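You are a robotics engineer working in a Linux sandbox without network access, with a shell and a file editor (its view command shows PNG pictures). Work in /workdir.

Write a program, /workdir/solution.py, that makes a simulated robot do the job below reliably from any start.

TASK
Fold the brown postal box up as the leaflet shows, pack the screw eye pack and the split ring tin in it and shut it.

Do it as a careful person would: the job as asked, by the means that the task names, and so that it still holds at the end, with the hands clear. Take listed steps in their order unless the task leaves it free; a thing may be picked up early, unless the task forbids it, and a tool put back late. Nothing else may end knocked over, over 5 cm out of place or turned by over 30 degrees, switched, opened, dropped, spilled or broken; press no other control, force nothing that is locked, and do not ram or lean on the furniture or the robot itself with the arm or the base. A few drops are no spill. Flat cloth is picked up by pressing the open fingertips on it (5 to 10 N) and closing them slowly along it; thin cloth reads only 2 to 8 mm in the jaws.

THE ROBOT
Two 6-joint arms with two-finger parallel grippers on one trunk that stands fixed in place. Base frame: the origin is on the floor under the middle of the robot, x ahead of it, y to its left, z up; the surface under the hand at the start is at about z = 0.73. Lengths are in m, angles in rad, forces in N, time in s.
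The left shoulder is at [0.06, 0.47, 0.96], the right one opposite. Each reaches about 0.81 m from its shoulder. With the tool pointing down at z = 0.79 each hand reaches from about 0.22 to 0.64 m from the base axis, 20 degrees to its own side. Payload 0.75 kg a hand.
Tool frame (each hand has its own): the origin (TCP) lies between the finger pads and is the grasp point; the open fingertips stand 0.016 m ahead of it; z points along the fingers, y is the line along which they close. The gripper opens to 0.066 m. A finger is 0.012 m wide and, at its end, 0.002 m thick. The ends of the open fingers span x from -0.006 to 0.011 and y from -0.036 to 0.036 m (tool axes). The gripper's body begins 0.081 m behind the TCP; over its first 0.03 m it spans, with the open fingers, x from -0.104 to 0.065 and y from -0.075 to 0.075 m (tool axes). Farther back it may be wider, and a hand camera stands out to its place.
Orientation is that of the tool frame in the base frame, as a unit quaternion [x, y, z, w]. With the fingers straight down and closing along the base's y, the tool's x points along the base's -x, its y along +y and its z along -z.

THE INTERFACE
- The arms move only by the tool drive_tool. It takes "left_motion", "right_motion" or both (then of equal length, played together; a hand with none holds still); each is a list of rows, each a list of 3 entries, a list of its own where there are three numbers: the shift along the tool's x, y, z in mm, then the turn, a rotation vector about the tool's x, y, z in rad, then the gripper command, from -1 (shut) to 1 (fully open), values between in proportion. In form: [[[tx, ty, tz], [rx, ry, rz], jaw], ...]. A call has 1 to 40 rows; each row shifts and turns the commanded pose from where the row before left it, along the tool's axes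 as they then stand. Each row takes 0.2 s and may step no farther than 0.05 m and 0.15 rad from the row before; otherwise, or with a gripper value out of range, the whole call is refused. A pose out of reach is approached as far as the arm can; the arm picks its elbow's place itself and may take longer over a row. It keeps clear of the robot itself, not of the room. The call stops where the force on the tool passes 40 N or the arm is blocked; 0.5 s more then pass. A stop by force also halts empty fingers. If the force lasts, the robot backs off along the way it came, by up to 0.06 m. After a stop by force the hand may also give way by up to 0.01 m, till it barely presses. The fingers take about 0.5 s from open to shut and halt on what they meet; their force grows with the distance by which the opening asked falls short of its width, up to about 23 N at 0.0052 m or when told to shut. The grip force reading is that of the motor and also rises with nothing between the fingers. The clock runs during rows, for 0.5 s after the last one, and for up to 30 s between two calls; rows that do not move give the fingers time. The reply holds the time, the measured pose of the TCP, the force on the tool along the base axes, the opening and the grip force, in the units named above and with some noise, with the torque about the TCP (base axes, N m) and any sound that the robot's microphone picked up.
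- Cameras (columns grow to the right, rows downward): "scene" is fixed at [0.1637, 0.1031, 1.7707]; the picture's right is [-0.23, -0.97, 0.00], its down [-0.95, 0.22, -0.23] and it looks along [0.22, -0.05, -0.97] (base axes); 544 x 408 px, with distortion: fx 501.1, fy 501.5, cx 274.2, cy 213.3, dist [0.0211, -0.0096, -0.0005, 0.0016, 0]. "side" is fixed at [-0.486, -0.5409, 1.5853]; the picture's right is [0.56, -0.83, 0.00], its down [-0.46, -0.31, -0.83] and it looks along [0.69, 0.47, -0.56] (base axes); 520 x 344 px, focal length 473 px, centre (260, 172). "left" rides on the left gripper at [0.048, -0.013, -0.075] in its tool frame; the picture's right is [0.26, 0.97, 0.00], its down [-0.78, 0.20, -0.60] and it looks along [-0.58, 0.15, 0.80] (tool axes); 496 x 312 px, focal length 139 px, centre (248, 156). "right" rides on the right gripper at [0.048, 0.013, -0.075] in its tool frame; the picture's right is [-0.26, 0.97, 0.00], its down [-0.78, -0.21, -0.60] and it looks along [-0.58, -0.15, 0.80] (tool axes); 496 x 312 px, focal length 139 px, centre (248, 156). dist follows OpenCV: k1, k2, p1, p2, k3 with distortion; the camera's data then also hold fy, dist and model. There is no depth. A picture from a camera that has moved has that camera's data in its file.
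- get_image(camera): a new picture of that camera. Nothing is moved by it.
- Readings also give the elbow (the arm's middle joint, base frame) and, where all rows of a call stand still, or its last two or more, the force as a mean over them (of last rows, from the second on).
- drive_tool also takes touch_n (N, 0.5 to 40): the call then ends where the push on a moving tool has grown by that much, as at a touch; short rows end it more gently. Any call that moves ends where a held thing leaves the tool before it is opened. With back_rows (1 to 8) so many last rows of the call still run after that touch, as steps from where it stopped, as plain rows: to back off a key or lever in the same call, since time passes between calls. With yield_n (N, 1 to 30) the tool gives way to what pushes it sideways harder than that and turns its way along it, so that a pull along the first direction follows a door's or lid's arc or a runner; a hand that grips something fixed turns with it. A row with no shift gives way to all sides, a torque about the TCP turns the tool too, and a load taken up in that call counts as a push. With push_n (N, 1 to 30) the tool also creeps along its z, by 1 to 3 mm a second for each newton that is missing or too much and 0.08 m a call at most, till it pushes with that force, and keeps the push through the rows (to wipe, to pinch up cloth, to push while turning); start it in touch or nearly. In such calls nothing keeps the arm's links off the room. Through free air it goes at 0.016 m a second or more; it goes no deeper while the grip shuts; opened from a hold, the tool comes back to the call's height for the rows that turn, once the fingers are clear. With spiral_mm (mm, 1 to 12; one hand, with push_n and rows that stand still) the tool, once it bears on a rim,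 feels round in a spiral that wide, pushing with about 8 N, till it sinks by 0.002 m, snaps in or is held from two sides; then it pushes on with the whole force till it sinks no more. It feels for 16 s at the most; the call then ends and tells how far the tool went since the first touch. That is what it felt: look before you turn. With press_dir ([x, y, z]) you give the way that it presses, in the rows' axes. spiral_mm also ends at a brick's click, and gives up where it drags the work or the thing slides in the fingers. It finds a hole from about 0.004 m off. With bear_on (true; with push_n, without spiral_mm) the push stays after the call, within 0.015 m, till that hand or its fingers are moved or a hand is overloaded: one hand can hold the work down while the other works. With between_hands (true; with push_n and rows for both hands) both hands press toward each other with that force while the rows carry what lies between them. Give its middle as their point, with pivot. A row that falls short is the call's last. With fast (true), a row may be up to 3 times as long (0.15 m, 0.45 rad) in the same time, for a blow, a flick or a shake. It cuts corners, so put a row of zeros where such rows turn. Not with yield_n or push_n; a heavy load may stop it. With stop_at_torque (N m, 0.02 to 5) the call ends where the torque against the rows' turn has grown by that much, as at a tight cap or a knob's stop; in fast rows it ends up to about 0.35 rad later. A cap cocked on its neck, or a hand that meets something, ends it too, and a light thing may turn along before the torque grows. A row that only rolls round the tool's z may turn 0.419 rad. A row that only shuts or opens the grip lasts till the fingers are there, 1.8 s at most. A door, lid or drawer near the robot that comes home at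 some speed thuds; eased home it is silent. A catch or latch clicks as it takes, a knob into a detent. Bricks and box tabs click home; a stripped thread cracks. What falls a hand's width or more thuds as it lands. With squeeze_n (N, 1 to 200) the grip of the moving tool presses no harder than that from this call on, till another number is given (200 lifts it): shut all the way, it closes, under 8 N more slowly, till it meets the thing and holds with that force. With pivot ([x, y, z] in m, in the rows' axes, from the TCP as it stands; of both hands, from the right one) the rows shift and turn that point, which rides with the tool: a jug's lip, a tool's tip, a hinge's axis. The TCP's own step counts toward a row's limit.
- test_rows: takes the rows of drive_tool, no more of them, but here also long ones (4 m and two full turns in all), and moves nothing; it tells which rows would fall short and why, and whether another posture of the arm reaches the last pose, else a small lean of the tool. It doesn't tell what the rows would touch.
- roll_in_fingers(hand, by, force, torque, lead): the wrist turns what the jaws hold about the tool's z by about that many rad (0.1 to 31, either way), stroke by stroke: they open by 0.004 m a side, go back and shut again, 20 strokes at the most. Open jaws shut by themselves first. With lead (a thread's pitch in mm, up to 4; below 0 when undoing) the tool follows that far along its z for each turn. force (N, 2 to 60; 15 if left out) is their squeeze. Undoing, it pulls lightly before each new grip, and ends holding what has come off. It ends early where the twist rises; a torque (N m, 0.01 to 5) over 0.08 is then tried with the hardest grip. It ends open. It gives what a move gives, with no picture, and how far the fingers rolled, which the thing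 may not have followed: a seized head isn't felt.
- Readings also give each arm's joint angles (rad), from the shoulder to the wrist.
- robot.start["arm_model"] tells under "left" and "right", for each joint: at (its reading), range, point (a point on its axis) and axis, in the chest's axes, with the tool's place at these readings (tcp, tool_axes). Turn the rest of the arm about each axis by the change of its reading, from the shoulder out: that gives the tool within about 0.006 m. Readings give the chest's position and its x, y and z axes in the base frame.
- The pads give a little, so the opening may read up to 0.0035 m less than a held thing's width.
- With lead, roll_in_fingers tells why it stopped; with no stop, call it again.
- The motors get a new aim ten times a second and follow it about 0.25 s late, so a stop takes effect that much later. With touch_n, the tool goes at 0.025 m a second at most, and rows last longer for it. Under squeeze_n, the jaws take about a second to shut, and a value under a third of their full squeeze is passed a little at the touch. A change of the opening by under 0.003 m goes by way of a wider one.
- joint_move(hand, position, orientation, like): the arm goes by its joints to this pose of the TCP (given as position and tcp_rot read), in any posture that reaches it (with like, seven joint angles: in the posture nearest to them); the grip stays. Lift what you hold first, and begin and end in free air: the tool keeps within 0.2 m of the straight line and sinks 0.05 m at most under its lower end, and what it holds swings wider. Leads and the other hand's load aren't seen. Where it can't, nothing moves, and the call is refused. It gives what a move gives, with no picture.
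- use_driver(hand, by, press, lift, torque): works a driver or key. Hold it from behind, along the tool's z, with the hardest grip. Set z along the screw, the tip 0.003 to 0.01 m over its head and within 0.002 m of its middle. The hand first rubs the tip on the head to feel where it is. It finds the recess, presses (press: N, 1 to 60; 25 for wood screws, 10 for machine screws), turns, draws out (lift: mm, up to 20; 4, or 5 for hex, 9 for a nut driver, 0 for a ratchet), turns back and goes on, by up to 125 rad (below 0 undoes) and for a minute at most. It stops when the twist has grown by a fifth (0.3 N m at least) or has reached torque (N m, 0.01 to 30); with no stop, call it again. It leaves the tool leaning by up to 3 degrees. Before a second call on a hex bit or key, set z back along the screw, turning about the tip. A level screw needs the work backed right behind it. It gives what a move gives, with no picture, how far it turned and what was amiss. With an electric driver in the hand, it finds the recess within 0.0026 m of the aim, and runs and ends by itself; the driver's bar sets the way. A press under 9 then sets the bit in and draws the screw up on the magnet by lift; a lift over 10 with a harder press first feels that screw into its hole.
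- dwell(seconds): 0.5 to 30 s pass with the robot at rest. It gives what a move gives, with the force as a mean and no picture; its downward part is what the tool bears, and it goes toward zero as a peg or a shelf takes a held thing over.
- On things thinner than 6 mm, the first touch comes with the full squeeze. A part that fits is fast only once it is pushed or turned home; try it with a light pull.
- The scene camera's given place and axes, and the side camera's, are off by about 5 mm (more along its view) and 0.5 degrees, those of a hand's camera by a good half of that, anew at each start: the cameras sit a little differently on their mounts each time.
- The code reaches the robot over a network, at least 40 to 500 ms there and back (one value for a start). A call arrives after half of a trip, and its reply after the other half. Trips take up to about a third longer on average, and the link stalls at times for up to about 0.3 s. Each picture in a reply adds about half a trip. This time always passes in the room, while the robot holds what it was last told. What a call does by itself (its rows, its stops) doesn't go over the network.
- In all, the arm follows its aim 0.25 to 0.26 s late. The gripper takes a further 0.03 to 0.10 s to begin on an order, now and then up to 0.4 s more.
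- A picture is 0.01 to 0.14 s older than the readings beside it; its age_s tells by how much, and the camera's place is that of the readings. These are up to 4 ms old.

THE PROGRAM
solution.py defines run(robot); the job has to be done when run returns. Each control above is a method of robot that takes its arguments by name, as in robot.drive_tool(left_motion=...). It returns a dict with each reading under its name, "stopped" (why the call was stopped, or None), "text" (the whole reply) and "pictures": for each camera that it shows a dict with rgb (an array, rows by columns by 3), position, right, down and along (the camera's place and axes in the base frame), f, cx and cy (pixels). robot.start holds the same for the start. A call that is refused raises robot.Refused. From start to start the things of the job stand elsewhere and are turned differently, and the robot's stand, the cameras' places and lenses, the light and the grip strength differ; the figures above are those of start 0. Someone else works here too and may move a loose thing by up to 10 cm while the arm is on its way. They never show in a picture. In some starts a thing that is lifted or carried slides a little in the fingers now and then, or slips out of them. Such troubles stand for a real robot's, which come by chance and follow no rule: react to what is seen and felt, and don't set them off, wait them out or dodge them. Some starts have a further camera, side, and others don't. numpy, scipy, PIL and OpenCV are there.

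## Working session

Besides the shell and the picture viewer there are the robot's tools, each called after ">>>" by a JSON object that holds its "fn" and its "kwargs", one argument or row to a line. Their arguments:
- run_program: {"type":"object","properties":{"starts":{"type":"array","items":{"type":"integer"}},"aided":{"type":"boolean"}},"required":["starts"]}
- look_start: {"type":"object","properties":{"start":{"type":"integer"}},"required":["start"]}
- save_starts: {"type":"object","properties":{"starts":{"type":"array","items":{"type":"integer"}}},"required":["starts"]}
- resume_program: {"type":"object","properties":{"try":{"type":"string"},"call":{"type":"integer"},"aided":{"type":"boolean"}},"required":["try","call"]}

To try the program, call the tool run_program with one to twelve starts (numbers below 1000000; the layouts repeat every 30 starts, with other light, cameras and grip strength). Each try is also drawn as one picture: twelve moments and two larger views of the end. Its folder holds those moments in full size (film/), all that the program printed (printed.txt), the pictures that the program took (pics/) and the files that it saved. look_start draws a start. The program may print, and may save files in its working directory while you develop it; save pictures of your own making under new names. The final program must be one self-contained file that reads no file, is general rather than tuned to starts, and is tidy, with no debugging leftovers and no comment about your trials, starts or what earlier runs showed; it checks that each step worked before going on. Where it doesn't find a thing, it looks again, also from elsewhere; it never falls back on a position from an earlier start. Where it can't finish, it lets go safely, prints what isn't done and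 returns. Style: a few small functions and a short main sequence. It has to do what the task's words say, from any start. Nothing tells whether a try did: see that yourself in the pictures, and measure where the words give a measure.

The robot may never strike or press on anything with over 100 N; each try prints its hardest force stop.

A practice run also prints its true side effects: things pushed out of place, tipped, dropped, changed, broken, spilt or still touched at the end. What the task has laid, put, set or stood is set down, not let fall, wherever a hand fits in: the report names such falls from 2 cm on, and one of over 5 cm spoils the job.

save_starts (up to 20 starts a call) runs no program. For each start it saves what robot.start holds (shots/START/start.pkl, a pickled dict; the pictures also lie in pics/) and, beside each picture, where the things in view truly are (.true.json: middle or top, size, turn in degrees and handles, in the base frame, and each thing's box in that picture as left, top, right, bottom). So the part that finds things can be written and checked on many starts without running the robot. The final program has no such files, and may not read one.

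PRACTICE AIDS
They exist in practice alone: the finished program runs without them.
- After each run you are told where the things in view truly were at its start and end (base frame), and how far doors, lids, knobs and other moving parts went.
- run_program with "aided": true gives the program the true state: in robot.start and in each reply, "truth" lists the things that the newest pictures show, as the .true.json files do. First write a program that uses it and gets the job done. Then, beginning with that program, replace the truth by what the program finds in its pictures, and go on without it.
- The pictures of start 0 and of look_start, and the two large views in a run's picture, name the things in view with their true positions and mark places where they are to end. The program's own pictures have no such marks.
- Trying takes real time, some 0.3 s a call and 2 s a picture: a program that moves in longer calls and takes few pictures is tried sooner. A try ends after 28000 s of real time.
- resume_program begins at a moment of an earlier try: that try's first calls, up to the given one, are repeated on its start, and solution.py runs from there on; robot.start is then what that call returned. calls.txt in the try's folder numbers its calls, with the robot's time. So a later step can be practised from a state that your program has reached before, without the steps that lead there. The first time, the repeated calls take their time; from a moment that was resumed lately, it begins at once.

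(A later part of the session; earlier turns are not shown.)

```bash
cd /workdir; cat src/b_vision.py src/d_setup.py src/e_drag.py
```

```text
# ------------------------------------------------------------------------------ the pictures
# The state is a dict: "place" (x, y, turn) and "mirror" of the box, each crease's angle under its
# panel's name, "scene" (that camera's shift and turn) and, for each hand, the errors of its six
# joint readings followed by the shift and turn of its camera on the mount.

View = namedtuple("View", "name rgb cardness focal centre origin axes joints")
Edges = namedtuple("Edges", "view owners points normals pixels")
ARM_SPREAD = np.array([0.03, 0.02, 0.02, 0.06, 0.06, 0.06, 2, 2, 3, 0.005, 0.005, 0.005])
SCENE_SPREAD = np.array([4, 4, 8, 0.008, 0.008, 0.008])
FINGER = np.array([(19.08, 53.52, -35), (7.88, 33.33, 16.42), (-1.72, 32.86, 15.16),
                   (-18.65, 37.25, -35)])


def make_view(name, picture, joints=None):
    """An undistorted picture with its camera; a hand camera's place is in the tool frame."""
    rgb, focal = np.asarray(picture["rgb"], np.float32), picture["f"]
    if "dist" in picture:
        lens = [np.array([[focal, 0, picture["cx"]], [0, fy, picture["cy"]], [0, 0, 1]])
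                for fy in (picture["fy"], focal)]
        rgb = cv2.undistort(rgb, lens[0], np.array(picture["dist"], float), None, lens[1])
    if name in SIDE:
        origin = np.array([48.0, -13 * SIDE[name], -75])
        frame = axes([-0.577, 0.153 * SIDE[name], 0.802], [0.2565 * SIDE[name], 0.9665, 0])
        frame = np.column_stack([frame[:, 1], -frame[:, 0], frame[:, 2]])
    else:
        origin = 1000 * np.array(picture["position"])
        frame = np.column_stack([picture[k] for k in ("right", "down", "along")])
    cardness = np.clip((redness(rgb) - 0.03) * 10, -1, 1) * (rgb.max(-1) > 45)
    centre = np.array([picture["cx"], picture["cy"]]) - 0.5
    return View(name, rgb, cardness, focal, centre, origin, frame, joints)


def redness(rgb):
    """Above zero on brown card, below zero on the green table."""
    return (rgb[..., 0] - rgb[..., 1]) / (rgb.max(-1) + 10)


def tool_pose(view, state):
    return forward(SIDE[view.name], view.joints + state[view.name][:6])


def camera(view, state):
    error = state[view.name][-6:]
    origin, frame = view.origin + error[:3], rot(error[3:]) @ view.axes
    if view.name in SIDE:
        p, R = tool_pose(view, state)
        return p + R @ origin, R @ frame
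    return origin, frame


def project(view, state, points):
    """Pixels of these points; those behind the camera go far off the picture."""
    origin, frame = camera(view, state)
    d = (points - origin) @ frame
    return view.centre + view.focal * d[..., :2] / np.maximum(d[..., 2:], 2)


def sample(image, pixels, outside=0.0):
    at = [pixels[..., 1], pixels[..., 0]]
    if image.ndim == 3:
        return np.stack([sample(layer, pixels, outside) for layer in np.moveaxis(image, 2, 0)], -1)
    return map_coordinates(image, at, order=1, cval=outside)


RIM = np.vstack([part.rim for part in PANELS.values()])
RIM_NORMALS = np.vstack([part.normals for part in PANELS.values()])
RIM_OWNERS = np.repeat(np.arange(len(PANELS)), [len(part.rim) for part in PANELS.values()])


def placed(poses, owners, points):
    """Points of the flat blank, moved along with the panels that own them."""
    R, t = (np.array(part)[owners] for part in zip(*poses.values()))
    return np.einsum("nij,...nj->...ni", R, points) + t


def silhouette(view, state):
    """The pixels that the box would cover."""
    mask = np.zeros(view.cardness.shape, np.float32)
    faces = placed(panel_poses(state), RIM_OWNERS, np.stack([RIM, RIM + CARD * Z]))
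    pixels = np.round(16 * project(view, state, faces)).astype(np.int32)
    for owner in range(len(PANELS)):
        hull = cv2.convexHull(pixels[:, RIM_OWNERS == owner].reshape(-1, 2))
        cv2.fillConvexPoly(mask, hull, 1.0, shift=4)
    return mask


def overlap(views, state):
    """How well the box as believed covers card and spares the table, in pixels."""
    return sum(float((silhouette(view, state) * view.cardness).sum()) for view in views)


def choose(views, state, options):
    """Adopt whichever of these changes to the state fits the pictures best."""
    state.update(max(options, key=lambda option: overlap(views, {**state, **option})))


def find_steps(view, level, pixels, normals, reach):
    """Where `level` falls most steeply along each normal, and the colours before and after."""
    along = np.arange(-reach - 3, reach + 3.1, 0.5)
    colours = sample(view.rgb, pixels[:, None] + normals[:, None] * along[:, None])
    values, rows = level(colours), np.arange(len(pixels))[:, None]
    best = (values[:, 4:-8] - values[:, 8:-4]).argmax(1)
    window = best[:, None] + np.arange(13)
    values, colours = values[rows, window], colours[rows, window]
    share = np.clip((values - values[:, -1:]) / (values[:, :1] - values[:, -1:] + 1e-6), 0, 1)
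    offset = along[best] + 0.5 * (share.sum(1) - 0.5)
    return pixels + normals * offset[:, None], colours[:, 0], colours[:, -1]


def picture_normals(view, state, points, tangents, outward):
    """Pixels of edge points, and the edges' normals in the picture on the outward side."""
    pixels = project(view, state, points)
    run = project(view, state, tangents) - pixels
    normals = run[..., ::-1] * [1, -1] / (np.linalg.norm(run, axis=-1, keepdims=True) + 1e-9)
    sign = np.sign(((project(view, state, outward) - pixels) * normals).sum(-1, keepdims=True))
    return pixels, normals * sign


def card_edges(view, state, reach):
    """Points of the box's outline, matched with steps from card to table in the picture."""
    poses = panel_poses(state)
    pixels, normals = picture_normals(view, state, *placed(poses, RIM_OWNERS, np.stack(
        [RIM, RIM + np.cross(Z, RIM_NORMALS), RIM + RIM_NORMALS])))
    upper = project(view, state, placed(poses, RIM_OWNERS, RIM + CARD * Z))
    raised = ((upper - pixels) * normals).sum(1, keepdims=True) > 0
    pixels, points = np.where(raised, upper, pixels), RIM + raised * CARD * Z
    free = sample(silhouette(view, state), pixels + 3 * normals, 1.0) == 0
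    found, inside, outside = find_steps(view, lambda c: c[..., 0] - c[..., 1], pixels, normals, reach)
    good = (free & (redness(inside) > 0.07) & (redness(outside) < 0.02) & (inside.max(1) > 40)
            & (redness(inside) - redness(outside) > 0.15) & (outside.max(1) > 0.35 * inside.max(1)))
    return Edges(view, RIM_OWNERS[good], points[good], normals[good], found[good])


def finger_edges(view, state, reach):
    """Points of the open fingers' outline, matched with steps from dark to bright."""
    spans = ((0.2, 0.92, 14), (0.25, 0.75, 5), (0.06, 0.8, 14))
    rows = [(m * (a + t * (b - a)), m * (b - a) / 100, m * (a + t * (b - a) - FINGER.mean(0)) / 100)
            for m in ([1, 1, 1], [1, -1, 1])
            for a, b, span in zip(FINGER, FINGER[1:], spans) for t in np.linspace(*span)]
    points, tangents, outward = np.moveaxis(rows, 1, 0)
    p, R = tool_pose(view, state)
    pixels, normals = picture_normals(
        view, state, *(p + np.stack([points, points + tangents, points + outward]) @ R.T))
    found, inside, outside = find_steps(view, lambda c: -c.mean(-1), pixels, normals, reach)
    good = outside.mean(1) > 1.6 * inside.mean(1) + 8
    return Edges(view, None, points[good], normals[good], found[good])


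def misfit(matches, state):
    """Distances, in pixels, between the edges as believed and as seen."""
    poses, errors = panel_poses(state), []
    for view, owners, points, normals, pixels in matches:
        if owners is None:
            p, R = tool_pose(view, state)
            points, weight = p + points @ R.T, 2
        else:
            points, weight = placed(poses, owners, points), 1
        errors.append(weight * ((project(view, state, points) - pixels) * normals).sum(1))
    return np.concatenate(errors)


def fit(views, state, spreads, prior=None, reaches=(8, 4, 2), finders=(card_edges,)):
    """Adjust the named parts of the state to the edges seen; returns how many edge points agree."""
    prior = {**state, **(prior or {})}
    mean = np.hstack([prior[name] for name in spreads])
    spread = np.hstack(list(spreads.values()))
    cuts = np.cumsum([np.size(value) for value in spreads.values()])[:-1]

    def unpack(x):
        parts = np.split(mean + x * spread, cuts)
        return {name: part if len(part) > 1 else part[0] for name, part in zip(spreads, parts)}

    def residuals(x):
        errors = misfit(matches, {**state, **unpack(x)}) / scale
        return np.r_[np.sign(errors) * np.sqrt(np.log1p(errors ** 2)), x]

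    x = (np.hstack([state[name] for name in spreads]) - mean) / spread
    for reach in reaches:
        matches = [find(view, state, reach) for view in views for find in finders
                   if find is card_edges or view.name in SIDE]
        scale = max(0.6, reach / 4)
        x = least_squares(residuals, x, max_nfev=12, ftol=1e-4).x
        state.update(unpack(x))
    return int((abs(misfit(matches, state)) < 1).sum())


CELL = 3.0
GRID = np.stack(np.meshgrid(np.arange(90, 780, CELL), np.arange(-660, 660, CELL)), -1)


def from_above(view, state, image, height, outside=0.0):
    """A picture's values on the grid of the table, for things of this height."""
    points = np.dstack([GRID, np.full(GRID.shape[:2], TABLE + height)])
    return sample(image, project(view, state, points), outside)


def stencil(outlines, turn, margin=0):
    """Grid weights that average over these outlines, less the average over a band round them."""
    half = int((max(np.linalg.norm(o, axis=1).max() for o in outlines) + margin) / CELL) + 2
    inside = np.zeros((2 * half + 1,) * 2, np.float32)
    for outline in outlines:
        cells = np.array(outline)[:, :2] @ rot(np.radians(turn) * Z)[:2, :2].T / CELL + half
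        cv2.fillPoly(inside, [np.round(16 * cells).astype(np.int32)], 1.0, shift=4)
    width = 2 * int(margin / CELL) + 1
    band = cv2.dilate(inside, cv2.getStructuringElement(cv2.MORPH_ELLIPSE, (width, width))) - inside
    return inside / inside.sum() - band / max(band.sum(), 1)


def sweep(evidence, weights):
    return cv2.filter2D(evidence, -1, weights, borderType=cv2.BORDER_CONSTANT)


def best_match(scores_at, turns):
    """The highest score over the grid and these turns, and its place (x, y, turn)."""
    on_table = (GRID[..., 0] > 220) & (abs(GRID[..., 1]) < 620)
    turn = max(turns, key=lambda turn: scores_at(turn)[on_table].max())
    scores = scores_at(turn) * on_table
    near = np.linalg.norm(GRID - GRID[np.unravel_index(scores.argmax(), scores.shape)], axis=-1) < 10
    weights = np.maximum(scores[near] - 0.9 * scores.max(), 1e-9)
    return scores.max(), np.r_[np.average(GRID[near], 0, weights), turn]


def new_state():
    state = {name: 0.0 for name, part in PANELS.items() if part.parent}
    state.update(place=np.zeros(3), mirror=1, scene=np.zeros(6), left=np.zeros(12), right=np.zeros(12))
    return state


def find_blank(views, state):
    """Search the whole table for the flat blank; returns how many edge points agree."""
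    evidence = sum(from_above(view, state, view.cardness, CARD) for view in views) / len(views)
    outlines = [part.rim for part in PANELS.values()]
    _, state["place"] = best_match(lambda turn: sweep(evidence, stencil(outlines, turn, 20)), range(0, 360, 4))
    state["mirror"] = 1 if polar(state["place"][2])[0] < 0 else -1
    return fit(views, state, {"place": [20, 20, 5]})


def find_tin(view, state):
    """Score and place of the tin: a disc that is redder or pinker than all round it."""
    red, green, blue = np.moveaxis(view.rgb, 2, 0)
    pinkness = np.clip((red + blue - 2 * green) / (view.rgb.max(-1) + 30), -0.1, 0.3) / 0.4
    evidence = from_above(view, state, pinkness, 9)
    disc = 26 * np.array([polar(angle) for angle in range(0, 360, 15)])
    return best_match(lambda turn: sweep(evidence, stencil([disc], turn, 12)), [0])


def find_pack(view, state):
    """Score and place of the pack: an orange stripe along one edge of a dark oblong, less the print."""
    yellowness = (view.rgb[..., 1] - view.rgb[..., 2]) / (view.rgb.max(-1) + 10)
    orange = np.clip(np.minimum(6 * (redness(view.rgb) - 0.22), 12 * (yellowness - 0.05)), 0, 1)
    orange, dark = (cv2.morphologyEx(from_above(view, state, image, 17), cv2.MORPH_CLOSE, np.ones((3, 3)))
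                    for image in (orange, -np.log(view.rgb.mean(-1) + 10)))

    def scores_at(turn):
        stripe, body, *sides = (stencil([strip(y0, 41, y1, 41)], turn)
                                for y0, y1 in ((-22, -13), (-7, 22), (-40, -28), (32, 44)))
        striped = sweep(orange, stripe) - np.maximum(sweep(orange, body), sweep(orange, sides[0]))
        darker = sweep(dark, body) - np.maximum(*(sweep(dark, side) for side in sides))
        return striped * np.clip(4 * darker, 0, 1)

    return best_match(scores_at, range(0, 360, 4))


def climb(views, state, steps):
    """Shift and turn the box as believed for as long as it covers more card."""
    moves = np.vstack([np.zeros(3), np.diag([1, 1, 0.3]), -np.diag([1, 1, 0.3])])
    for step in steps:
        before = None
        while before is None or (before != state["place"]).any():
            before = state["place"]
            choose(views, state, [{"place": before + step * move} for move in moves])


def observe(views, state, creases=()):
    """Update the box's place and these creases, which may fall short; returns how many edge points agree."""
    trials = [dict(state), dict(state)]
    climb(views, trials[1], (48, 24, 12))
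    for trial in trials * 2:
        for name in creases:
            trial[name] = max(np.linspace(state[name], 0, 16), key=lambda angle: (
                overlap(views, {**trial, name: angle}) + 3 * angle))
        climb(views, trial, (6,))
    choose(views, state, trials)
    low = {name: 6 for name in creases if state[name] < 70}
    return fit(views, state, {"place": [10, 10, 3], **low}, reaches=(10, 5, 3, 2))


def search_round(views, state):
    """Look for the box all round the place where it was."""
    options = []
    for shift in np.ndindex(3, 3, 3):
        trial = {**state, "place": state["place"] + (np.array(shift) - 1) * [80, 80, 25]}
        climb(views, trial, (24, 12))
        options.append({"place": trial["place"]})
    choose(views, state, options)


# ------------------------------------------------------------------------------ getting ready

# From the blank's middle: ahead, toward the hand's own side, height; the tool's lean; its roll.
SURVEY = [((0, 120, 170), (0, -0.2), 0.2), ((20, 100, 90), (-0.05, -0.7), 1.2),
          ((-20, 20, 90), (0.6, -0.05), -0.2), ((0, 200, 80), (-0.3, -0.1), -0.9),
          ((-50, 200, 90), (0, 0.1), 1.3)]


def survey_key(cell, arm, shift, lean, roll):
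    frame, origin = box_frame(cell.state)
    p = origin + 50 * frame[:, 1] + np.multiply(shift, [1, arm.side, 1])
    p[0] = np.clip(p[0], 300, 420)
    R = axes([lean[0], lean[1] * arm.side, -1], rot(-arm.side * roll * Z) @ Y)
    while np.linalg.norm(p - HAND * R[:, 2] - shoulder(arm.side)) > 570:
        p += 10 * unit((shoulder(arm.side) - p) * [1, 1, 0])
    return free_key(p, R)


def rough_offsets(view, state):
    """Bring a hand's first picture near enough to the blank for its edges to be matched."""
    for joint in (4, 3, 5, 0) * 2:
        choose([view], state, [{view.name: state[view.name] + step * np.eye(12)[joint]}
                               for step in np.linspace(-0.08, 0.08, 11) / (3 if joint == 0 else 1)])


def sight_blank(cell):
    """Find the blank by the scene camera or, failing that, by the hands' too; returns the pictures."""
    views = [cell.view("scene")]
    for lookout in LOOKOUTS:
        cell.state.update(new_state())
        if find_blank(views, cell.state) >= 60:
            return views
        look_from(cell, lookout)
        views = cell.views()
    raise Failed("the flat box is not in sight")


def calibrate(cell):
    """Find the blank, and learn the errors of the arms and cameras from pictures of it."""
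    state, views = cell.state, sight_blank(cell)
    finders, zero = (card_edges, finger_edges), new_state()
    for arm in cell.arms:
        seen = []
        for station in SURVEY:
            cell.move({arm: [survey_key(cell, arm, *station)] * 2})
            seen.append(cell.view(arm.name))
            if len(seen) == 1:
                rough_offsets(seen[0], state)
            fit(seen, state, {arm.name: ARM_SPREAD}, {arm.name: zero[arm.name]}, (12, 6, 3), finders)
        cell.move({arm: [rest_key(arm)]})
        views += seen
    spreads = {"left": ARM_SPREAD, "right": ARM_SPREAD, "scene": SCENE_SPREAD}
    agreeing = fit(views, state, {**spreads, "place": [30, 30, 3]}, {name: zero[name] for name in spreads},
                   (4, 3, 2, 2), finders)
    measured = state["place"]
    cell.look()
    if agreeing < 1000 or np.linalg.norm((state["place"] - measured) * [1, 1, 3]) > 8:
        raise Failed("the pictures of the flat box do not agree")


def reaching(arm, tip, across=Y):
    """Tool axes for this fingertip place: upright, or leaning as far as the reach calls for."""
    out = (tip - shoulder(arm.side)) * [1, 1, 0]
    lean = np.clip((np.linalg.norm(out) - 480) / 6, 0, 33)
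    return axes(polar(lean) @ [-Z, unit(out)], across)


def tip_key(arm, tip, step=None, force=(0, 0, 0)):
    R = reaching(arm, tip)
    return Key(tip - R @ TIP, R, -1, np.array(force, float), step)


def on_blank(state, place, points):
    frame, origin = box_frame({**state, "place": place})
    return origin + points @ frame.T


def drag_point(cell, arm, goal):
    """The point of flat card that this hand reaches best at both ends of a drag."""
    tray = cell.state["front wall"] > 8
    rows = range(130, 240 if tray else 285, 20) if arm is cell.back else (-15, 0) if tray else range(-170, -50, 20)
    points = np.array([(x, y, CARD) for x in ((-20, 0, 20) if tray else (-60, 0, 60)) for y in rows])
    best = np.array([370, 170 * arm.side, TABLE])
    costs = [np.linalg.norm((on_blank(cell.state, place, points) - best) * [2, 1, 0], axis=1)
             for place in (cell.state["place"], goal)]
    return points[np.max(costs, 0).argmin()]


def way_to(cell, goal):
    """The shift and the shorter turn that take the box to this place."""
    x, y, turn = goal - cell.state["place"]
    return np.array([x, y, (turn + 180) % 360 - 180])


def catch_up(arm, tip):
    """The arm's aim, moved on by as much as its fingertip lags behind this point."""
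    p, R = arm.pose()
    return arm.aim._replace(p=arm.aim.p + np.clip(tip - p - R @ TIP, -12, 12) * [1, 1, 0], step=4)


def drag(cell, goal, press=8, pull=0.6):
    """Slide the blank to a place under two fingertips."""
    change = way_to(cell, goal)
    count = int(max(np.linalg.norm(change[:2]) + 4 * abs(change[2]), 30) / 10)
    places = [cell.state["place"] + t * change for t in np.linspace(0, 1, count + 1)]
    plans = {arm: [on_blank(cell.state, place, drag_point(cell, arm, goal)) for place in places]
             for arm in cell.arms}
    cell.move({arm: [tip_key(arm, tips[0] + 90 * Z), tip_key(arm, tips[0] + 10 * Z, 20)]
               for arm, tips in plans.items()})
    cell.move({arm: [tip_key(arm, tips[0], 4), tip_key(arm, tips[0], 4, -press * Z)]
               + [tip_key(arm, tip, 50, press * (pull * unit(tip - last) - Z)) for last, tip in zip(tips, tips[1:])]
               for arm, tips in plans.items()})
    cell.move({arm: [catch_up(arm, tips[-1])] for arm, tips in plans.items()})
    cell.move({arm: [tip_key(arm, tips[-1], 4), tip_key(arm, tips[-1] + 90 * Z, 25)] for arm, tips in plans.items()})
    cell.state["place"] = places[-1]
```

```bash
cd /workdir; cat src/f_fold.py src/g_roll.py src/h_lid.py src/j_job.py
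```

```text
# ------------------------------------------------------------------------------------ folding

# A flat flap: where along its crease it is taken, how far out its edge lies, the crease's length,
# the tool's lean along the crease and the direction of the tool's y.
Flap = namedtuple("Flap", "name shift length crease lean across")
TILT = 8  # degrees by which the fingertips point under a flap
STIFFNESS = 1.5  # N mm of bending moment for each mm of crease
SPRING_BACK = 50  # degrees


def stance(lean_x, lean_y, across, jaw=-1, finger=0):
    return Stance(np.array([lean_x, lean_y, -1.0]), across, jaw, finger)


def hold(cell, arm, stance, spot, force=22):
    """Press the card on the table with the shut fingers."""
    spot = np.array([*spot, CARD + 3])
    cell.move({arm: [cell.key(stance, spot + 110 * Z), cell.key(stance, spot + 15 * Z, 25),
                     cell.key(stance, spot, 4), cell.key(stance, spot, 4, -force * Z)]})


def outward(flap, degrees):
    """The direction in which a flap points from its crease when folded by this much."""
    return polar(degrees) @ [PANELS[flap.name].out, Z]


def crease_point(flap):
    part = PANELS[flap.name]
    return part.hinge + flap.shift * abs(np.cross(part.out, Z))


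def astride(flap):
    """Open fingers across a flap, the outer one lower."""
    out = PANELS[flap.name].out
    turn = rot(np.radians(-TILT) * np.cross(out, Z))
    return Stance(turn @ (flap.lean * abs(np.cross(out, Z)) - Z), turn @ flap.across, 1, np.sign(out @ flap.across))


def land(cell, arm, stance, tip):
    cell.move({arm: [cell.key(stance, tip + 80 * Z), cell.key(stance, tip + 9 * Z, 25), cell.key(stance, tip, 2)]})


def flick(cell, arm, flap):
    """Raise a flat flap by a fingertip's friction on its edge, which leaves it a little bent."""
    stance, press, out = astride(flap), 8 + 300 / flap.length, outward(flap, 0)

    def edge(angle):
        return crease_point(flap) + (flap.length + 1.5) * outward(flap, angle) + 1.5 * Z

    land(cell, arm, stance, edge(0) + 6 * out)
    cell.move({arm: [cell.key(stance, edge(0), 2, -down * Z - share * press * out)
                     for down, share in ((4, 0), (4, 0.4), (4, 0.7), (4, 1), (8, 1), (8, 1), (4, 1))]})
    cell.move({arm: [cell.key(stance, edge(0) + rise * Z, 20, -press * out) for rise in (0, 1.5, 4, 8)]})
    cell.move({arm: [cell.key(stance, edge(a), 50, -press * outward(flap, a)) for a in (12, 24, 40, 56, 72)]
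               + [cell.key(stance, edge(66), 20), cell.key(stance, edge(66) + 40 * Z, 20)]})


def bend_to(cell, arm, key_at, angle_of, angles, approach=()):
    """Push a flap through these angles, and keep it at the last one till the crease has yielded."""
    cell.move({arm: [*approach, *map(key_at, angles)]})
    asked = peak = angles[-1]
    for _ in range(4):
        asked += np.clip(peak - angle_of(), -4, 8)
        cell.move({arm: [key_at(asked)] * 7})


def fold_over(cell, arm, flap, peak, depth=13, narrowest=1):
    """Fold a slightly raised flap beyond upright, so that it springs back to about upright."""
    stance, start = astride(flap), cell.state[flap.name]
    radius = flap.length - depth

    def tip_at(angle):
        face = max(angle, 90 - TILT)
        tip = crease_point(flap) + flap.length * outward(flap, angle) - depth * outward(flap, face)
        return np.maximum(tip - 2.5 * outward(flap, face + 90), [-np.inf, -np.inf, 5])

    def key_at(angle):
        bending = STIFFNESS * flap.crease / radius * np.clip((angle - start) / SPRING_BACK, 0, 1)
        grip = 6 * np.clip((70 - angle) / 40, 0, 1)
        return cell.key(stance._replace(jaw=np.interp(angle, [50, 120], [1, narrowest])), tip_at(angle), 50,
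                        bending * outward(flap, angle + 90) - grip * outward(flap, angle))

    def angle_of():
        tip = cell.tip(arm, stance.finger) - crease_point(flap)
        return np.degrees(np.arctan2(tip[2], tip @ outward(flap, 0)) + 2.5 / radius)

    land(cell, arm, stance, tip_at(start) + 7 * outward(flap, 0))
    bend_to(cell, arm, key_at, angle_of, [start] * 2 + list(np.linspace(start, peak, 16)))
    back = [key_at(a)._replace(force=np.zeros(3)) for a in np.linspace(peak, 65, 6)]
    cell.move({arm: back + [back[-1]._replace(p=back[-1].p + 50 * Z, step=25)]})


def fold_ear(cell, arm, side, end, finger, start, peak):
    """Swing an ear of a standing side inward with the outer (-1) or, farther, the inner (1) finger."""
    crease, radius = np.array([96.5 * side, 63 * end, 18]), 45

    def pointing(angle):
        return polar(angle) @ [end * Y, -side * X]

    def key_at(angle, rise=0, force=1.8):
        push, inset = pointing(angle + 90), radius * polar(angle)[1]
        width = min(inset + np.interp(angle, [100, peak], [21, 7]), STROKE) if finger > 0 else 50
        tip = crease + radius * pointing(angle) - (2.5 + 4 * abs(push[1])) * push + rise * Z
        return cell.key(stance(0, -0.45 * end, -end * X, jaw_for(width), finger * side * end), tip, 30,
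                        force * np.clip(angle / 90, 0, 1) * push)

    def angle_of():
        tip = cell.tip(arm, finger * side * end) - crease
        return 90 + np.degrees(np.arctan2(tip @ pointing(180), tip @ pointing(90)) + 5.5 / radius)

    bend_to(cell, arm, key_at, angle_of, np.linspace(start, peak, 15), [key_at(start, 65)._replace(step=None)])
    cell.move({arm: [key_at(a, force=0) for a in np.linspace(peak, peak / 2 - 10, 6)] + [key_at(peak / 2 - 10, 65, 0)]})


def square_up(cell, arm, side):
    """Push a standing side inward, so that its crease's friction keeps it upright."""
    touch = cell.key(stance(0, 0.3, -Y), [101 * side, -35, 48], 5, -3.5 * side * X)
    cell.move({arm: [shifted(cell, touch, [25 * side, 0, 45]), shifted(cell, touch, 25 * side * X, 20),
                     shifted(cell, touch, 0 * X, 6), *[touch] * 5,
                     shifted(cell, touch, 17 * side * X, 8), shifted(cell, touch, [17 * side, 0, 45], 20)]})


def up(angle):
    """The direction of a part of the front wall that is turned up this far from the table."""
    return polar(angle) @ [-Y, Z]


def roll_key(cell, wall, roll, radius, inward, down):
    """The inner finger on the inner wall, rolled this far, and the outer one behind the front wall."""
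    foot, slope = PANELS["front wall"].hinge, wall + roll
    edge = foot + 59 * up(wall) + 6.5 * up(wall + min(roll, 85)) + 57.6 * up(slope)
    inner = edge - (57.6 - radius) * up(max(slope, 70)) - 2.5 * up(slope + 90)
    inner[2] = max(inner[2], 6)
    _, span, rise = inner - (foot + 43 * up(wall) - 2.5 * up(wall + 90))
    tilt = np.clip(np.degrees(np.arctan2(max(rise, 0), span)), 0, np.interp(slope, [30, 90], [44, 53]))
    width = min(np.hypot(span, max(rise, 0)) - 2, 60, max(1.3 * (inner[2] - 20), 0) if slope < 90 else 60)
    return cell.key(Stance(-up(90 - tilt), -Y, jaw_for(width), -1), inner, 30, inward * Y - down * Z)


# The front wall's angle, the inner wall's roll, the fingertip's distance from the inner wall's
# crease, and the push inward and downward.
ROLL = [(86, 32, 37, 3, 2), (88, 44, 37, 3, 4), (88, 56, 37, 2, 5), (87, 68, 37, 1, 6), (86, 80, 37, 0, 6),
        (86, 92, 38, 0, 6), (86, 104, 39, 0, 6), (87, 116, 41, 1, 6), (88, 128, 43, 2, 6), (89, 140, 45, 3, 6),
        (89, 150, 48, 3, 5)]
FOOT = 15  # the height at which the double wall is pinched


def roll_keys(cell, wall, roll):
    rest = [point for point in ROLL if point[1] > roll + 5] or ROLL[-1:]
    return [roll_key(cell, *point) for point in [*np.linspace((wall, roll, 37, 0, 0), rest[0], 9), *rest[1:]]]


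def slide_down(cell, arm):
    """Bring the fingertips down the inner wall to where they have the leverage to pinch it home."""
    for _ in range(6):
        excess = cell.tip(arm)[2] - FOOT
        if excess < 2:
            return
        cell.move({arm: [arm.aim._replace(p=arm.aim.p - min(excess, 4) * Z)] * 2})


def pinch_key(cell, width, jaw, tilt=0, down=-1):
    """The key with a finger on each side of the double wall, whose foot is this wide."""
    return cell.key(stance(0, np.tan(np.radians(tilt)), -Y, jaw), [0, width / 2 - 68, FOOT], 6, 2 * Y - down * Z)


def tabs_locked(cell):
    return cell.sounds.count("click") >= 2


def pinch_home(cell, arm):
    """Pinch the double wall, and rock it till its tabs have slid over the base and into their slots."""
    cell.move({arm: [pinch_key(cell, width, jaw_for(width)) for width in (26, 18, 10)]
               + [pinch_key(cell, 14, -1)] * 3})
    for _ in range(12):
        if tabs_locked(cell):
            break
        down = 8 if arm.width < 10.5 else -1
        cell.move({arm: [pinch_key(cell, arm.width, -1, tilt, down) for tilt in (-6, -6, 0, 6, 6, 0)]})
    cell.move({arm: [pinch_key(cell, arm.width, jaw_for(arm.width + gap), down=0) for gap in (5, 5, 5, 14, 14)]})


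def press_ridge(cell, arm, force, lean=0.0, shift=0):
    """Press on the top of the double front wall."""
    pose, ridge = stance(0, lean, -X, -0.3), np.array([shift, -63.5 + 2 * lean, 64 + 3 * lean])
    cell.move({arm: [cell.key(pose, ridge + 50 * Z), cell.key(pose, ridge + 8 * Z, 20), cell.key(pose, ridge, 3)]
               + [cell.key(pose, ridge, 3, -force * Z)] * 2})


def rising(angle):
    """The direction of the back wall, lid or flap when turned up this far from the table."""
    return polar(angle) @ [Y, Z]


def lid_point(wall, lid, radius):
    return PANELS["back wall"].hinge + 59.5 * rising(wall) + radius * rising(wall + lid)


def lid_key(cell, wall, lid, radius, force, jaw=-1, lean=0.93):
    """The key whose upper finger holds the lid at these angles, this far from its crease."""
    face = max(wall + lid, 70)
    tip = lid_point(wall, lid, 122.5) - (122.5 - radius) * rising(face) - 3 * rising(face + 90)
    return cell.key(stance(0, -lean, -Y, jaw, 1), np.maximum(tip, [-np.inf, -np.inf, 10]), 30,
                    force * rising(wall + lid + 90))


def cradle_key(cell, lid, force=3, gap=1):
    """One finger on the lid, the other behind the back wall."""
    return lid_key(cell, 90, lid, (47.5 - gap) / polar(lid)[1] - 3 / np.tan(np.radians(lid)), force, 1)


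def flap_key(cell, lid, flap, force=3):
    turn = 90 + lid + flap
    tip = lid_point(90, lid, 122.5) + 28 * rising(turn) - 5 * rising(turn + 90)
    return cell.key(stance(0, 1, -X, -0.3), tip, 30, force * rising(turn + 90))


def lift_key(cell, turn):
    """The key that lifts the lid by pushing on the foot of its half-folded flap."""
    tip = lid_point(0.47 * turn, 0.53 * turn, 122.5) + 10 * rising(turn + 64) - 2 * rising(turn + 154)
    return cell.key(stance(0, -0.93, -Y, -1, 1), tip, 30, min(2, turn / 10) * rising(turn + 154))

# ---------------------------------------------------------------------------------- the steps

def get_ready(cell):
    for arm in cell.arms:
        cell.jump(arm, *rest_key(arm)[:2])
    calibrate(cell)


def bring(cell, x, y, turn):
    """Slide the box to where both hands can work on it."""
    mirror = cell.state["mirror"]
    goal = np.array([x, mirror * y, 90 + mirror * (turn - 90)], float)
    for drags in range(5):
        off = way_to(cell, goal)
        if np.linalg.norm(off[:2]) < 9 + drags and abs(off[2]) < 3.5 + drags / 2:
            return
        drag(cell, goal)
        retire(cell)
        inspect(cell)
    raise Failed("the box does not slide into place")


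def loosen(cell, arm, flap):
    """Flick a flat flap till it stands clear of the table."""
    flicks = 0
    while cell.state[flap.name] < 8:
        if flicks == 5:
            raise Failed(f"the {flap.name} does not come off the table")
        flick(cell, arm, flap)
        flicks += 1
        cell.state[flap.name] = 12
        cell.look(flap.name)


def fold_side(cell, flap, spot, peak):
    hold(cell, cell.back, stance(0, -0.6, level(150)), spot)
    loosen(cell, cell.front, flap)
    fold_over(cell, cell.front, flap, peak)
    cell.state.update({name: -30 for name, part in PANELS.items() if part.parent == flap.name})


def fold_ears(cell, end):
    """Fold both ears at the lid's end (1) or at the front (-1) inward."""
    arm, holder = (cell.back, cell.front)[::end]
    hold(cell, holder, stance(0, 0.6 * end, level(90 - 60 * end)), (0, -45 * end), 15)
    for side in (1, -1):
        fold_ear(cell, arm, side, end, -1, -48, 115)
        fold_ear(cell, arm, side, end, 1, 25, 152)
    if end < 0:
        for side in (1, -1):
            square_up(cell, arm, side)


def roll_front(cell):
    """Raise the front wall, roll the inner wall over the ears and pinch the two together."""
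    if tabs_locked(cell):
        return
    arm, state = cell.front, cell.state
    hold(cell, cell.back, stance(0, -1.05, level(120)), (0, 35), 24)
    loosen(cell, arm, Flap("front wall", 0, 123, 190, 0, -Y))
    keys = roll_keys(cell, state["front wall"], state["wall top"] + state["inner wall"])
    behind = [0, -19, 16]
    cell.move({arm: [shifted(cell, keys[0], behind + 70 * Z), shifted(cell, keys[0], behind, 20)]})
    cell.move({arm: keys + keys[-1:]})
    slide_down(cell, arm)
    pinch_home(cell, arm)


def lock_tabs(cell):
    """Press the double wall down till both its tabs have clicked into the base."""
    for shift in (0, 40, -40):
        press_ridge(cell, cell.front, 24, shift=shift)
        if tabs_locked(cell):
            return
        lift_off(cell, cell.front)
    raise Failed("the tabs have not clicked home")


def fold_on_lid(cell, flap, holding, spot, peak):
    hold(cell, cell.front, holding, spot)
    loosen(cell, cell.back, flap)
    fold_over(cell, cell.back, flap, peak, narrowest=-0.2)


def lift_and_lower(cell, keys, lowest):
    """Take the lid up through these keys, let its creases yield and ease it back down."""
    arm, down = cell.back, [shifted(cell, key, 0 * Z, 30) for key in keys[:lowest:-2]]
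    cell.move({arm: [shifted(cell, keys[0], [0, 40, 60]), shifted(cell, keys[0], 25 * Y, 20),
                     keys[0]._replace(step=5), *keys, *keys[-1:] * 10]})
    cell.move({arm: down + [shifted(cell, down[-1], 30 * Y, 20)]})


def raise_lid(cell):
    """Stand the back wall up with the lid nearly straight, so that the wings clear the ears."""
    arm, slope = cell.back, cell.state["back wall"] + cell.state["lid"]
    if slope < 12:
        lift_and_lower(cell, [lift_key(cell, turn) for turn in np.linspace(0, 75, 14)], 0)
    if slope < 60:
        lift_and_lower(cell, [lid_key(cell, wall, min(10 + wall / 2, 24), 85 + wall / 18, min(wall / 10, 2))
                              for wall in np.linspace(0, 90, 19)], 5)
    keys = [lid_key(cell, wall, 35, 16, wall / 15, lean=1.3) for wall in np.linspace(35, 90, 10)]
    cell.move({arm: [shifted(cell, keys[0], [0, 45, 25]), *keys, *[lid_key(cell, 90, 35, 16, 6, 1)] * 2,
                     cradle_key(cell, 54, gap=-6)._replace(step=8), cradle_key(cell, 54)]})
    check_reached(arm, "the back wall does not go up")


def shut(cell):
    """Close the lid while the other hand bends the flap in behind the front wall."""
    front, back = cell.front, cell.back
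    press_ridge(cell, front, 20, 1)
    raise_lid(cell)
    before = flap_key(cell, 54, 60)
    cell.move({front: [shifted(cell, key, shift, step) for key, shift, step in (
        (front.aim, [0, 0, 0], None), (front.aim, [0, -30, 10], 10), (front.aim, [0, -50, 50], 20),
        (before, [0, -30, 20], 20), (before, [0, -5, 10], 20))]})
    cell.move({front: [flap_key(cell, 54, flap, force) for flap, force in np.linspace((60, 0), (114, 3), 8)]})
    lids = np.linspace(54, 74, 8)
    cell.move({front: [flap_key(cell, lid, 114) for lid in lids], back: [cradle_key(cell, lid) for lid in lids]})
    check_reached(back, "the flap does not go in behind the front wall")
    cell.move({front: [shifted(cell, front.aim, [0, -15, 3], 5), shifted(cell, front.aim, [0, -50, 40], 20)]})
    cell.move({back: [cradle_key(cell, lid, 4) for lid in (77, 81, 85, 88, 90, 90)]})
    cell.move({back: [cradle_key(cell, 90, 10)] * 3})
    cell.wait(5)
    cell.move({back: [shifted(cell, back.aim, shift, step) for shift, step in (
        ([0, 0, 0], None), ([0, 8, 8], 2), ([0, 60, 100], 15))]})


# A step: what it is for, where the box must lie for it, what is done, and the angles that the
# creases which it folds are to have afterward.
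Step = namedtuple("Step", "name place act creases")
STEPS = [
    Step("find the flat box", None, get_ready, {}),
    Step("make room beside the pack", None, lambda cell: clear_away(cell, PACK), {}),
    Step("make room beside the tin", None, lambda cell: clear_away(cell, TIN), {}),
    Step("fold up the far side", (375, 50, 180), lambda cell: fold_side(
        cell, Flap("far side", 0, 59, 126, 0.6, -X), (45, 25), 156), {"far side": 90}),
    Step("fold up the near side", (418, 0, 174), lambda cell: fold_side(
        cell, Flap("near side", 0, 59, 126, 0.4, -X), (-45, 25), 152), {"near side": 90}),
    Step("fold in the back ears", (385, 20, 180), lambda cell: fold_ears(cell, 1),
         {"near back ear": 87, "far back ear": 87}),
    Step("fold in the front ears", (385, 20, 180), lambda cell: fold_ears(cell, -1),
         {"near front ear": 87, "far front ear": 87}),
    Step("roll the front wall over", (385, 20, 180), roll_front,
         {"front wall": 90, "wall top": 85, "inner wall": 95}),
    Step("lock the front wall's tabs", None, lock_tabs, {}),
    Step("fold up the near wing", (408, 120, 180), lambda cell: fold_on_lid(
        cell, Flap("near wing", 205, 51.4, 110, -0.7, X), stance(-0.3, 0.7, X), (-30, 188), 158),
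        {"near wing": 96}),
    Step("fold up the far wing", (385, 110, 180), lambda cell: fold_on_lid(
        cell, Flap("far wing", 205, 51.4, 110, -0.5, X), stance(-0.4, 0.5, level(75)), (22, 195), 158),
        {"far wing": 96}),
    Step("fold up the flap", (385, 110, 180), lambda cell: fold_on_lid(
        cell, Flap("flap", -15, 51, 175, 0.3, Y), stance(-0.9, 0.5, level(165)), (10, 178), 105),
        {"flap": 62}),
    Step("pack the screw eye pack", (360, 0, 180), lambda cell: pack(cell, PACK), {}),
    Step("pack the split ring tin", None, lambda cell: pack(cell, TIN), {}),
    Step("shut the lid", None, shut, {"back wall": 89, "lid": 91, "flap": 88})]
TRIES = 3


def attempt(cell, step):
    """Try a step once, clear the hands and check the creases; returns what went wrong, if anything."""
    trouble = None
    try:
        if step.place:
            bring(cell, *step.place)
        step.act(cell)
    except (Failed, cell.robot.Refused) as failure:
        trouble = str(failure)
    retire(cell)
    cell.state.update(step.creases)
    inspect(cell, *step.creases)
    short = [f"the {name} stands at {cell.state[name]:.0f} degrees"
             for name, angle in step.creases.items() if cell.state[name] < angle - 20]
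    return trouble or ", ".join(short) or None


def complete(cell, step):
    for _ in range(TRIES):
        trouble = attempt(cell, step)
        if trouble is None:
            return
        print(f"Trying to {step.name}: {trouble}.")
    raise Failed(trouble)


def run(robot):
    cell = Cell(robot)
    for done, step in enumerate(STEPS):
        try:
            complete(cell, step)
        except (Failed, robot.Refused) as failure:
            print(f"Giving up, as {failure}. Not done: {'; '.join(left.name for left in STEPS[done:])}.")
            return
    print("The box is folded up, packed and shut.")
```

```bash
cd /workdir; cat src/i_items.py; cat dev/harness.py; cat tmp/tr.py; cat dev/flicktest.py
```

```text
# ------------------------------------------------------------------------------------ packing

# A thing to pack: its width in the jaws, whether they must take it across, and its place in the box.
Item = namedtuple("Item", "name find width oblong spot")
PACK = Item("screw eye pack", find_pack, 48, True, (-32, 6, CARD))
TIN = Item("split ring tin", find_tin, 54, False, (33, 6, CARD))
GRIP_HEIGHT = 4.5
SURE = 0.5  # the score from which a thing counts as found


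def level(degrees):
    return np.r_[polar(degrees), 0]


def bearing(arm, point):
    """The direction and the distance of a point from the arm's shoulder, seen from above."""
    x, y = point[:2] - shoulder(arm.side)[:2]
    return np.degrees(np.arctan2(y, x)), np.hypot(x, y)


def facing(arm, point, line=None):
    """The hand's heading at a point: away from its shoulder, or the like way along a line."""
    away, _ = bearing(arm, point)
    return away if line is None else away + (line - away + 90) % 180 - 90


def grip_key(point, heading, lean, jaw, rise=0, step=None):
    """The key with the fingers round a thing that lies at this point, or this far above it."""
    R = axes(polar(lean) @ [-Z, level(heading)], level(heading + 90))
    return free_key(point + (GRIP_HEIGHT + rise) * Z - R @ TIP, R, jaw, step)


def locate(cell, item):
    """The place (x, y, turn) of a thing, looked for from one lookout after another."""
    for lookout in LOOKOUTS:
        look_from(cell, lookout)
        score, place = max((item.find(view, cell.state) for view in cell.views()), key=lambda match: match[0])
        if score > SURE:
            return place
    raise Failed(f"the {item.name} is not in sight")


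def holds(arm, item):
    return abs(arm.width - item.width + 2) < 5


def pick(cell, item, place):
    """Take hold of a thing, following it by the hand's camera; returns the arm and the hand's lean."""
    arm = cell.arms[int(place[1] < 0)]

    def key(jaw, rise=0, step=None):
        point = np.r_[place[:2], TABLE]
        return grip_key(point, facing(arm, point, place[2] if item.oblong else None), lean, jaw, rise, step)

    for _ in range(4):
        lean = np.clip((bearing(arm, place)[1] - 540) / 4, 0, 25)
        cell.move({arm: [key(1, 85)] * 2})
        before, (score, place) = place, item.find(cell.view(arm.name), cell.state)
        if score < SURE:
            break
        if np.linalg.norm((place - before)[:2]) < 15:
            cell.move({arm: [key(1, 30, 20), key(1, 22, 8), key(1, 0, 6), key(1)]})
            cell.move({arm: [key(-1)] * 3}, squeeze_n=200)
            if holds(arm, item):
                return arm, lean
            cell.move({arm: [key(1)] * 2})
            raise Failed(f"the fingers missed the {item.name}")
    raise Failed(f"the {item.name} is not where it was seen")


def carry(cell, item, place, goal, height, line=None):
    """Pick a thing up, take it to the goal at this height and set it down, lengthwise along a line."""
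    arm, lean = pick(cell, item, place)
    heading, ajar = facing(arm, goal, line), jaw_for(item.width + 7)

    def key(jaw, rise=0, step=None):
        return grip_key(goal, heading, lean, jaw, rise, step)

    cell.move({arm: [shifted(cell, arm.aim, height * Z, 15), key(-1, height, 25), key(-1, height)]})
    if not holds(arm, item):
        raise Failed(f"the {item.name} slipped out of the fingers")
    cell.move({arm: [key(-1, 10, 15), key(-1, 0, 4), key(-1)._replace(force=-3 * Z)]})
    if not holds(arm, item):
        raise Failed(f"the {item.name} slipped out of the fingers")
    cell.move({arm: [key(ajar)] * 3 + [key(ajar, 20, 7), key(ajar, 110, 20)]})


def clear_away(cell, item):
    """Move a thing to the table's side if it lies where the box is to be folded."""
    place = locate(cell, item)
    if abs(place[1]) < 400:
        carry(cell, item, place, np.array([420, np.sign(place[1]) * 480, TABLE]), 14)


def in_box(cell, place):
    frame, origin = box_frame(cell.state)
    return (abs((place[:2] - origin[:2]) @ frame[:2, :2]) < [70, 40]).all()


def pack(cell, item):
    place = locate(cell, item)
    if not in_box(cell, place):
        frame, origin = box_frame(cell.state)
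        carry(cell, item, place, origin + frame @ item.spot, 80, cell.state["place"][2] + 90)
        retire(cell)
        if not in_box(cell, locate(cell, item)):
            raise Failed(f"the {item.name} is not in the box")


import sys,os,pickle,copy,re,traceback; sys.path.insert(0,'/workdir/dev')
import sol
from sol import *
np.set_printoptions(precision=1,suppress=True,linewidth=200)
def short(n):
    n=n.replace('brown postal box ','').replace('brown postal ','').replace('right ','near ').replace('left ','far ').replace('lid wing','wing').replace('lid flap','flap')
    return n
def log(*a):
    if Dev.dry: print(*a)
    else:
        with open('log.txt','a') as f: print(*a,file=f)
def abbr(n): return ''.join(w[0] for w in n.split()) if ' ' in n and 'wing' not in n else n.replace(' ','')
class Proxy:
    def __init__(s,robot): s._r=robot;s.start=robot.start;s.Refused=robot.Refused;s.calls=0;s.truth={};s.log=[];s.last=None;s.take(robot.start);s.cell=None;s.note=None
    def take(s,r):
        for t in r.get('truth',[]): s.truth[short(t['name'])]=t
        if 'left_force' in r: s.last=r
    def __getattr__(s,name):
        f=getattr(s._r,name)
        def call(**k):
            r=f(**k);s.calls+=1;s.take(r)
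            e=dict(kind=name,args=k,r=r,call=s.calls)
            if name=='get_image' and s.cell: e.update(state=copy.deepcopy(s.cell.state),joints={a.name:a.joints for a in s.cell.arms},creases=s.note,pressing=[a.name for a in s.cell.arms if a.aim and a.aim.force.any()]);s.note=None
            s.log.append(e)
            bad=[l for l in r['text'].split('\n') if re.search('reach|ound|heard|short|click|thud',l)]
            if r.get('stopped') or bad: log('  !',s.calls,r.get('stopped'),bad)
            return r
        return call
class Dev(Cell):
    dry=False
    def __init__(s,robot,resume=None):
        px=Proxy(robot);Cell.__init__(s,px);s.marks={}
        if resume:
            st=pickle.load(open(f'/workdir/runs/{resume[0]}/marks.pkl','rb'))[resume[1]]
            px.calls,tr,px.last=st.pop('_px');px.truth={**tr,**px.truth};s.__dict__.update(st)
        px.cell=s
        if s.dry: robot.attach(s)
    def mark(s,name):
        d={k:v for k,v in s.__dict__.items() if k not in('robot','marks')}
        d['_px']=(s.robot.calls,s.robot.truth,{k:v for k,v in s.robot.last.items() if k!='pictures'})
        s.marks[name]=copy.deepcopy(d);pickle.dump(s.marks,open('marks.pkl','wb'));log('MARK',name,'call',s.robot.calls,'t',round(s.robot.last['time']))
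    def save(s): pickle.dump(s.robot.log,open('log.pkl','wb'))
    def force(s,arm): return np.array(s.robot.last[arm.name+'_force'])@box_frame(s.state)[0]
    def tplace(s):
        b=s.robot.truth['box'];return np.r_[np.array(b['centre'][:2])*1000,b['yaw']]
    def tangles(s):
        A={n:t['now'] for n,t in s.robot.truth.items() if 'now' in t}
        if s.state['mirror']<0: A={n.replace('near','@').replace('far','near').replace('@','far'):v for n,v in A.items()}
        return A
    def err(s):
        d=s.tplace()-s.state['place'];d[2]=(d[2]+180)%360-180;d[:2]=np.r_[d[:2],0]@box_frame(s.state)[0][:,:2];return d
    def look(s,*cr):
        s.robot.note=cr
        try: V=Cell.look(s,*cr)
        except Failed: log('  look FAILED',s.robot.calls);raise
        if not s.dry and 'box' in s.robot.truth:
            A=s.tangles();old=getattr(s,'shown',{});s.shown=A
            log('  look',s.robot.calls,s.state['place'].round(),'off',s.err(),' '.join(f"{abbr(n)}={A.get(n,-99):.0f}"+(f"/{s.state[n]:.0f}" if n in cr else '') for n in PANELS if n in cr or abs(A.get(n,0)-old.get(n,0))>2),*(['TILT',s.robot.truth['box']['tilt']] if s.robot.truth['box']['tilt']>1 else []))
        return V
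    def show(s,tag='',cams=None,sync=False):
        if s.dry: return
        for c in cams if cams is not None else ('scene','left','right') if sync else ('scene',): s.view(c)
        A=s.tangles()
        print(tag,' '.join(f"{''.join(w[0] for w in n.split()) if ' ' in n and 'wing' not in n else n.replace(' ','')}={v:.0f}" for n,v in sorted(A.items()) if abs(v)>.6),'| off',s.err(),'tilt',s.robot.truth['box']['tilt'])
        if sync: s.state.update(A)
def harness(main,resume=None):
    def run(robot):
        c=Dev(robot,resume)
        try: main(c)
        except Exception: print(traceback.format_exc()[-700:])
        finally: c.save()
    return run

_pick,_locate=sol.pick,sol.locate
def titem(c,item):
    t=c.robot.truth.get(item.name);return np.r_[np.array(t['centre'])*1000-[0,0,730],t['yaw'],t['tilt']] if t else None
def locate(c,item):
    p=_locate(c,item);log('  locate',c.robot.calls,item.name,p,titem(c,item));return p
def pick(c,item,place):
    r=_pick(c,item,place);log('  pick',c.robot.calls,'w',round(r[0].width,1),'tip',r[0].pose()[0]+r[0].pose()[1]@TIP-[0,0,730],titem(c,item));return r
sol.locate,sol.pick=locate,pick
def job(first=0,last=99,tries=3):
    def main(c):
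        for i,step in enumerate(sol.STEPS):
            if not first<=i<=last: continue
            for t in range(tries):
                log(f'[{i}]',step.name);tr=sol.attempt(c,step)
                if tr is None: break
                log('  TROUBLE',tr)
            else: print('failed at',i,tr);return
            c.mark(i+1)
        if not c.dry and 'box' in c.robot.truth: log('END',' '.join(f'{abbr(n)}={v:.0f}' for n,v in sorted(c.tangles().items())))
        print('done')
    return main
# trace: tr.py RUN from to names...   (tip in the box frame, force, true angles)
import sys,pickle; sys.path.insert(0,'/workdir/dev')
from harness import *
L=pickle.load(open(f'runs/{sys.argv[1]}/log.pkl','rb'));i0,i1=int(sys.argv[2]),int(sys.argv[3]);T={}
for k,e in enumerate(L):
    for t in e['r'].get('truth',[]): T[short(t['name'])]=t
    if not i0<=e['call']<=i1 or e['kind']=='get_image': continue
    st=next((x['state'] for x in L[k:] if 'state' in x),None) or [x['state'] for x in L if 'state' in x][-1];c=Cell(type('R',(),{'start':e['r']}));c.state.update(st);c.read(e['r'])
    A={n:t['now'] for n,t in T.items() if 'now' in t}
    if st['mirror']<0: A={n.replace('near','@').replace('far','near').replace('@','far'):v for n,v in A.items()}
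    A={abbr(n):v for n,v in A.items()};txt=''
    for a in c.arms:
        if a.name+'_motion' in e['args']: txt+=f" {'F' if a is c.front else 'B'}{len(e['args'][a.name+'_motion'])} {c.tip(a).round()} w{a.width:.0f} {(np.array(e['r'][a.name+'_force'])@box_frame(st)[0]).round()}"
    print(e['call'],txt.replace('. ',' ').replace('.]',']'),' '.join(f'{n}={A.get(n,-99):.1f}' for n in sys.argv[4:]),e['r'].get('heard') or '',(e['r']['stopped'] or '')[:50])
from harness import *
from rolltest import A,tr
FW=Flap("front wall", 0, 123, 190, 0, -Y, 18)
WT=Flap("wall top", 0, 64, 190, 0, -Y, 18)
def part(c,arc,press=9.3,tilt=18,slow=(0,1.5,4,8),split=True,flap=FW):
    arm=c.front
    st,out=astride(flap,tilt),outward(flap,0)
    def edge(a): return crease_point(flap)+(flap.length+1.5)*outward(flap,a)+1.5*Z
    c.move({arm:[c.key(st,edge(0)+6*out+50*Z),c.key(st,edge(0)+6*out+9*Z,25),c.key(st,edge(0)+6*out,2)]})
    c.move({arm:[c.key(st,edge(0),2,-down*Z-share*press*out) for down,share in ((4,0),(4,.4),(4,.7),(4,1),(8,1),(8,1),(4,1))]})
    a=[c.key(st,edge(0)+r*Z,20,-press*out) for r in slow];b=[c.key(st,edge(a),50,-press*outward(flap,a)) for a in arc]
    if split: c.move({arm:a});c.move({arm:b})
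    else: c.move({arm:a+b})
    T=c.tangles();s='%.0f/%.0f'%(T['front wall'],T['wall top']+T['inner wall'])
    a=arc[-1]
    c.move({arm:[c.key(st,edge(a/2),20),c.key(st,edge(a/2)+25*outward(flap,0),20),c.key(st,edge(0)+25*out+50*Z,30)]})
    return s
V=dict(base=dict(arc=(12,22)),smooth=dict(arc=(7,11,16,22),split=False),N11=dict(arc=(12,22),press=11),
  sm11=dict(arc=(7,11,16,22),split=False,press=11),fast=dict(arc=(22,),press=10),t30=dict(arc=(12,22),tilt=30,press=10),t8=dict(arc=(12,22),tilt=8,press=10))
def main(c):
    base=c.tplace()-c.state['place']
    hold(c, c.back, stance(0, -1.05, level(120)), (0, 35), 24);c.mark('held')
    R={k:[] for k in V}
    for i in range(5):
        for k,v in V.items():
            c.state['place']=c.tplace()-base;R[k].append(part(c,**v))
        print(A(c,'fw','wt','iw'),c.state['place'])
    for k in V: print(k,*R[k])
    for i in range(3):
        c.state['place']=c.tplace()-base;flick(c,c.front,WT);c.view('scene');print('wt',A(c,'fw','wt','iw'))
```

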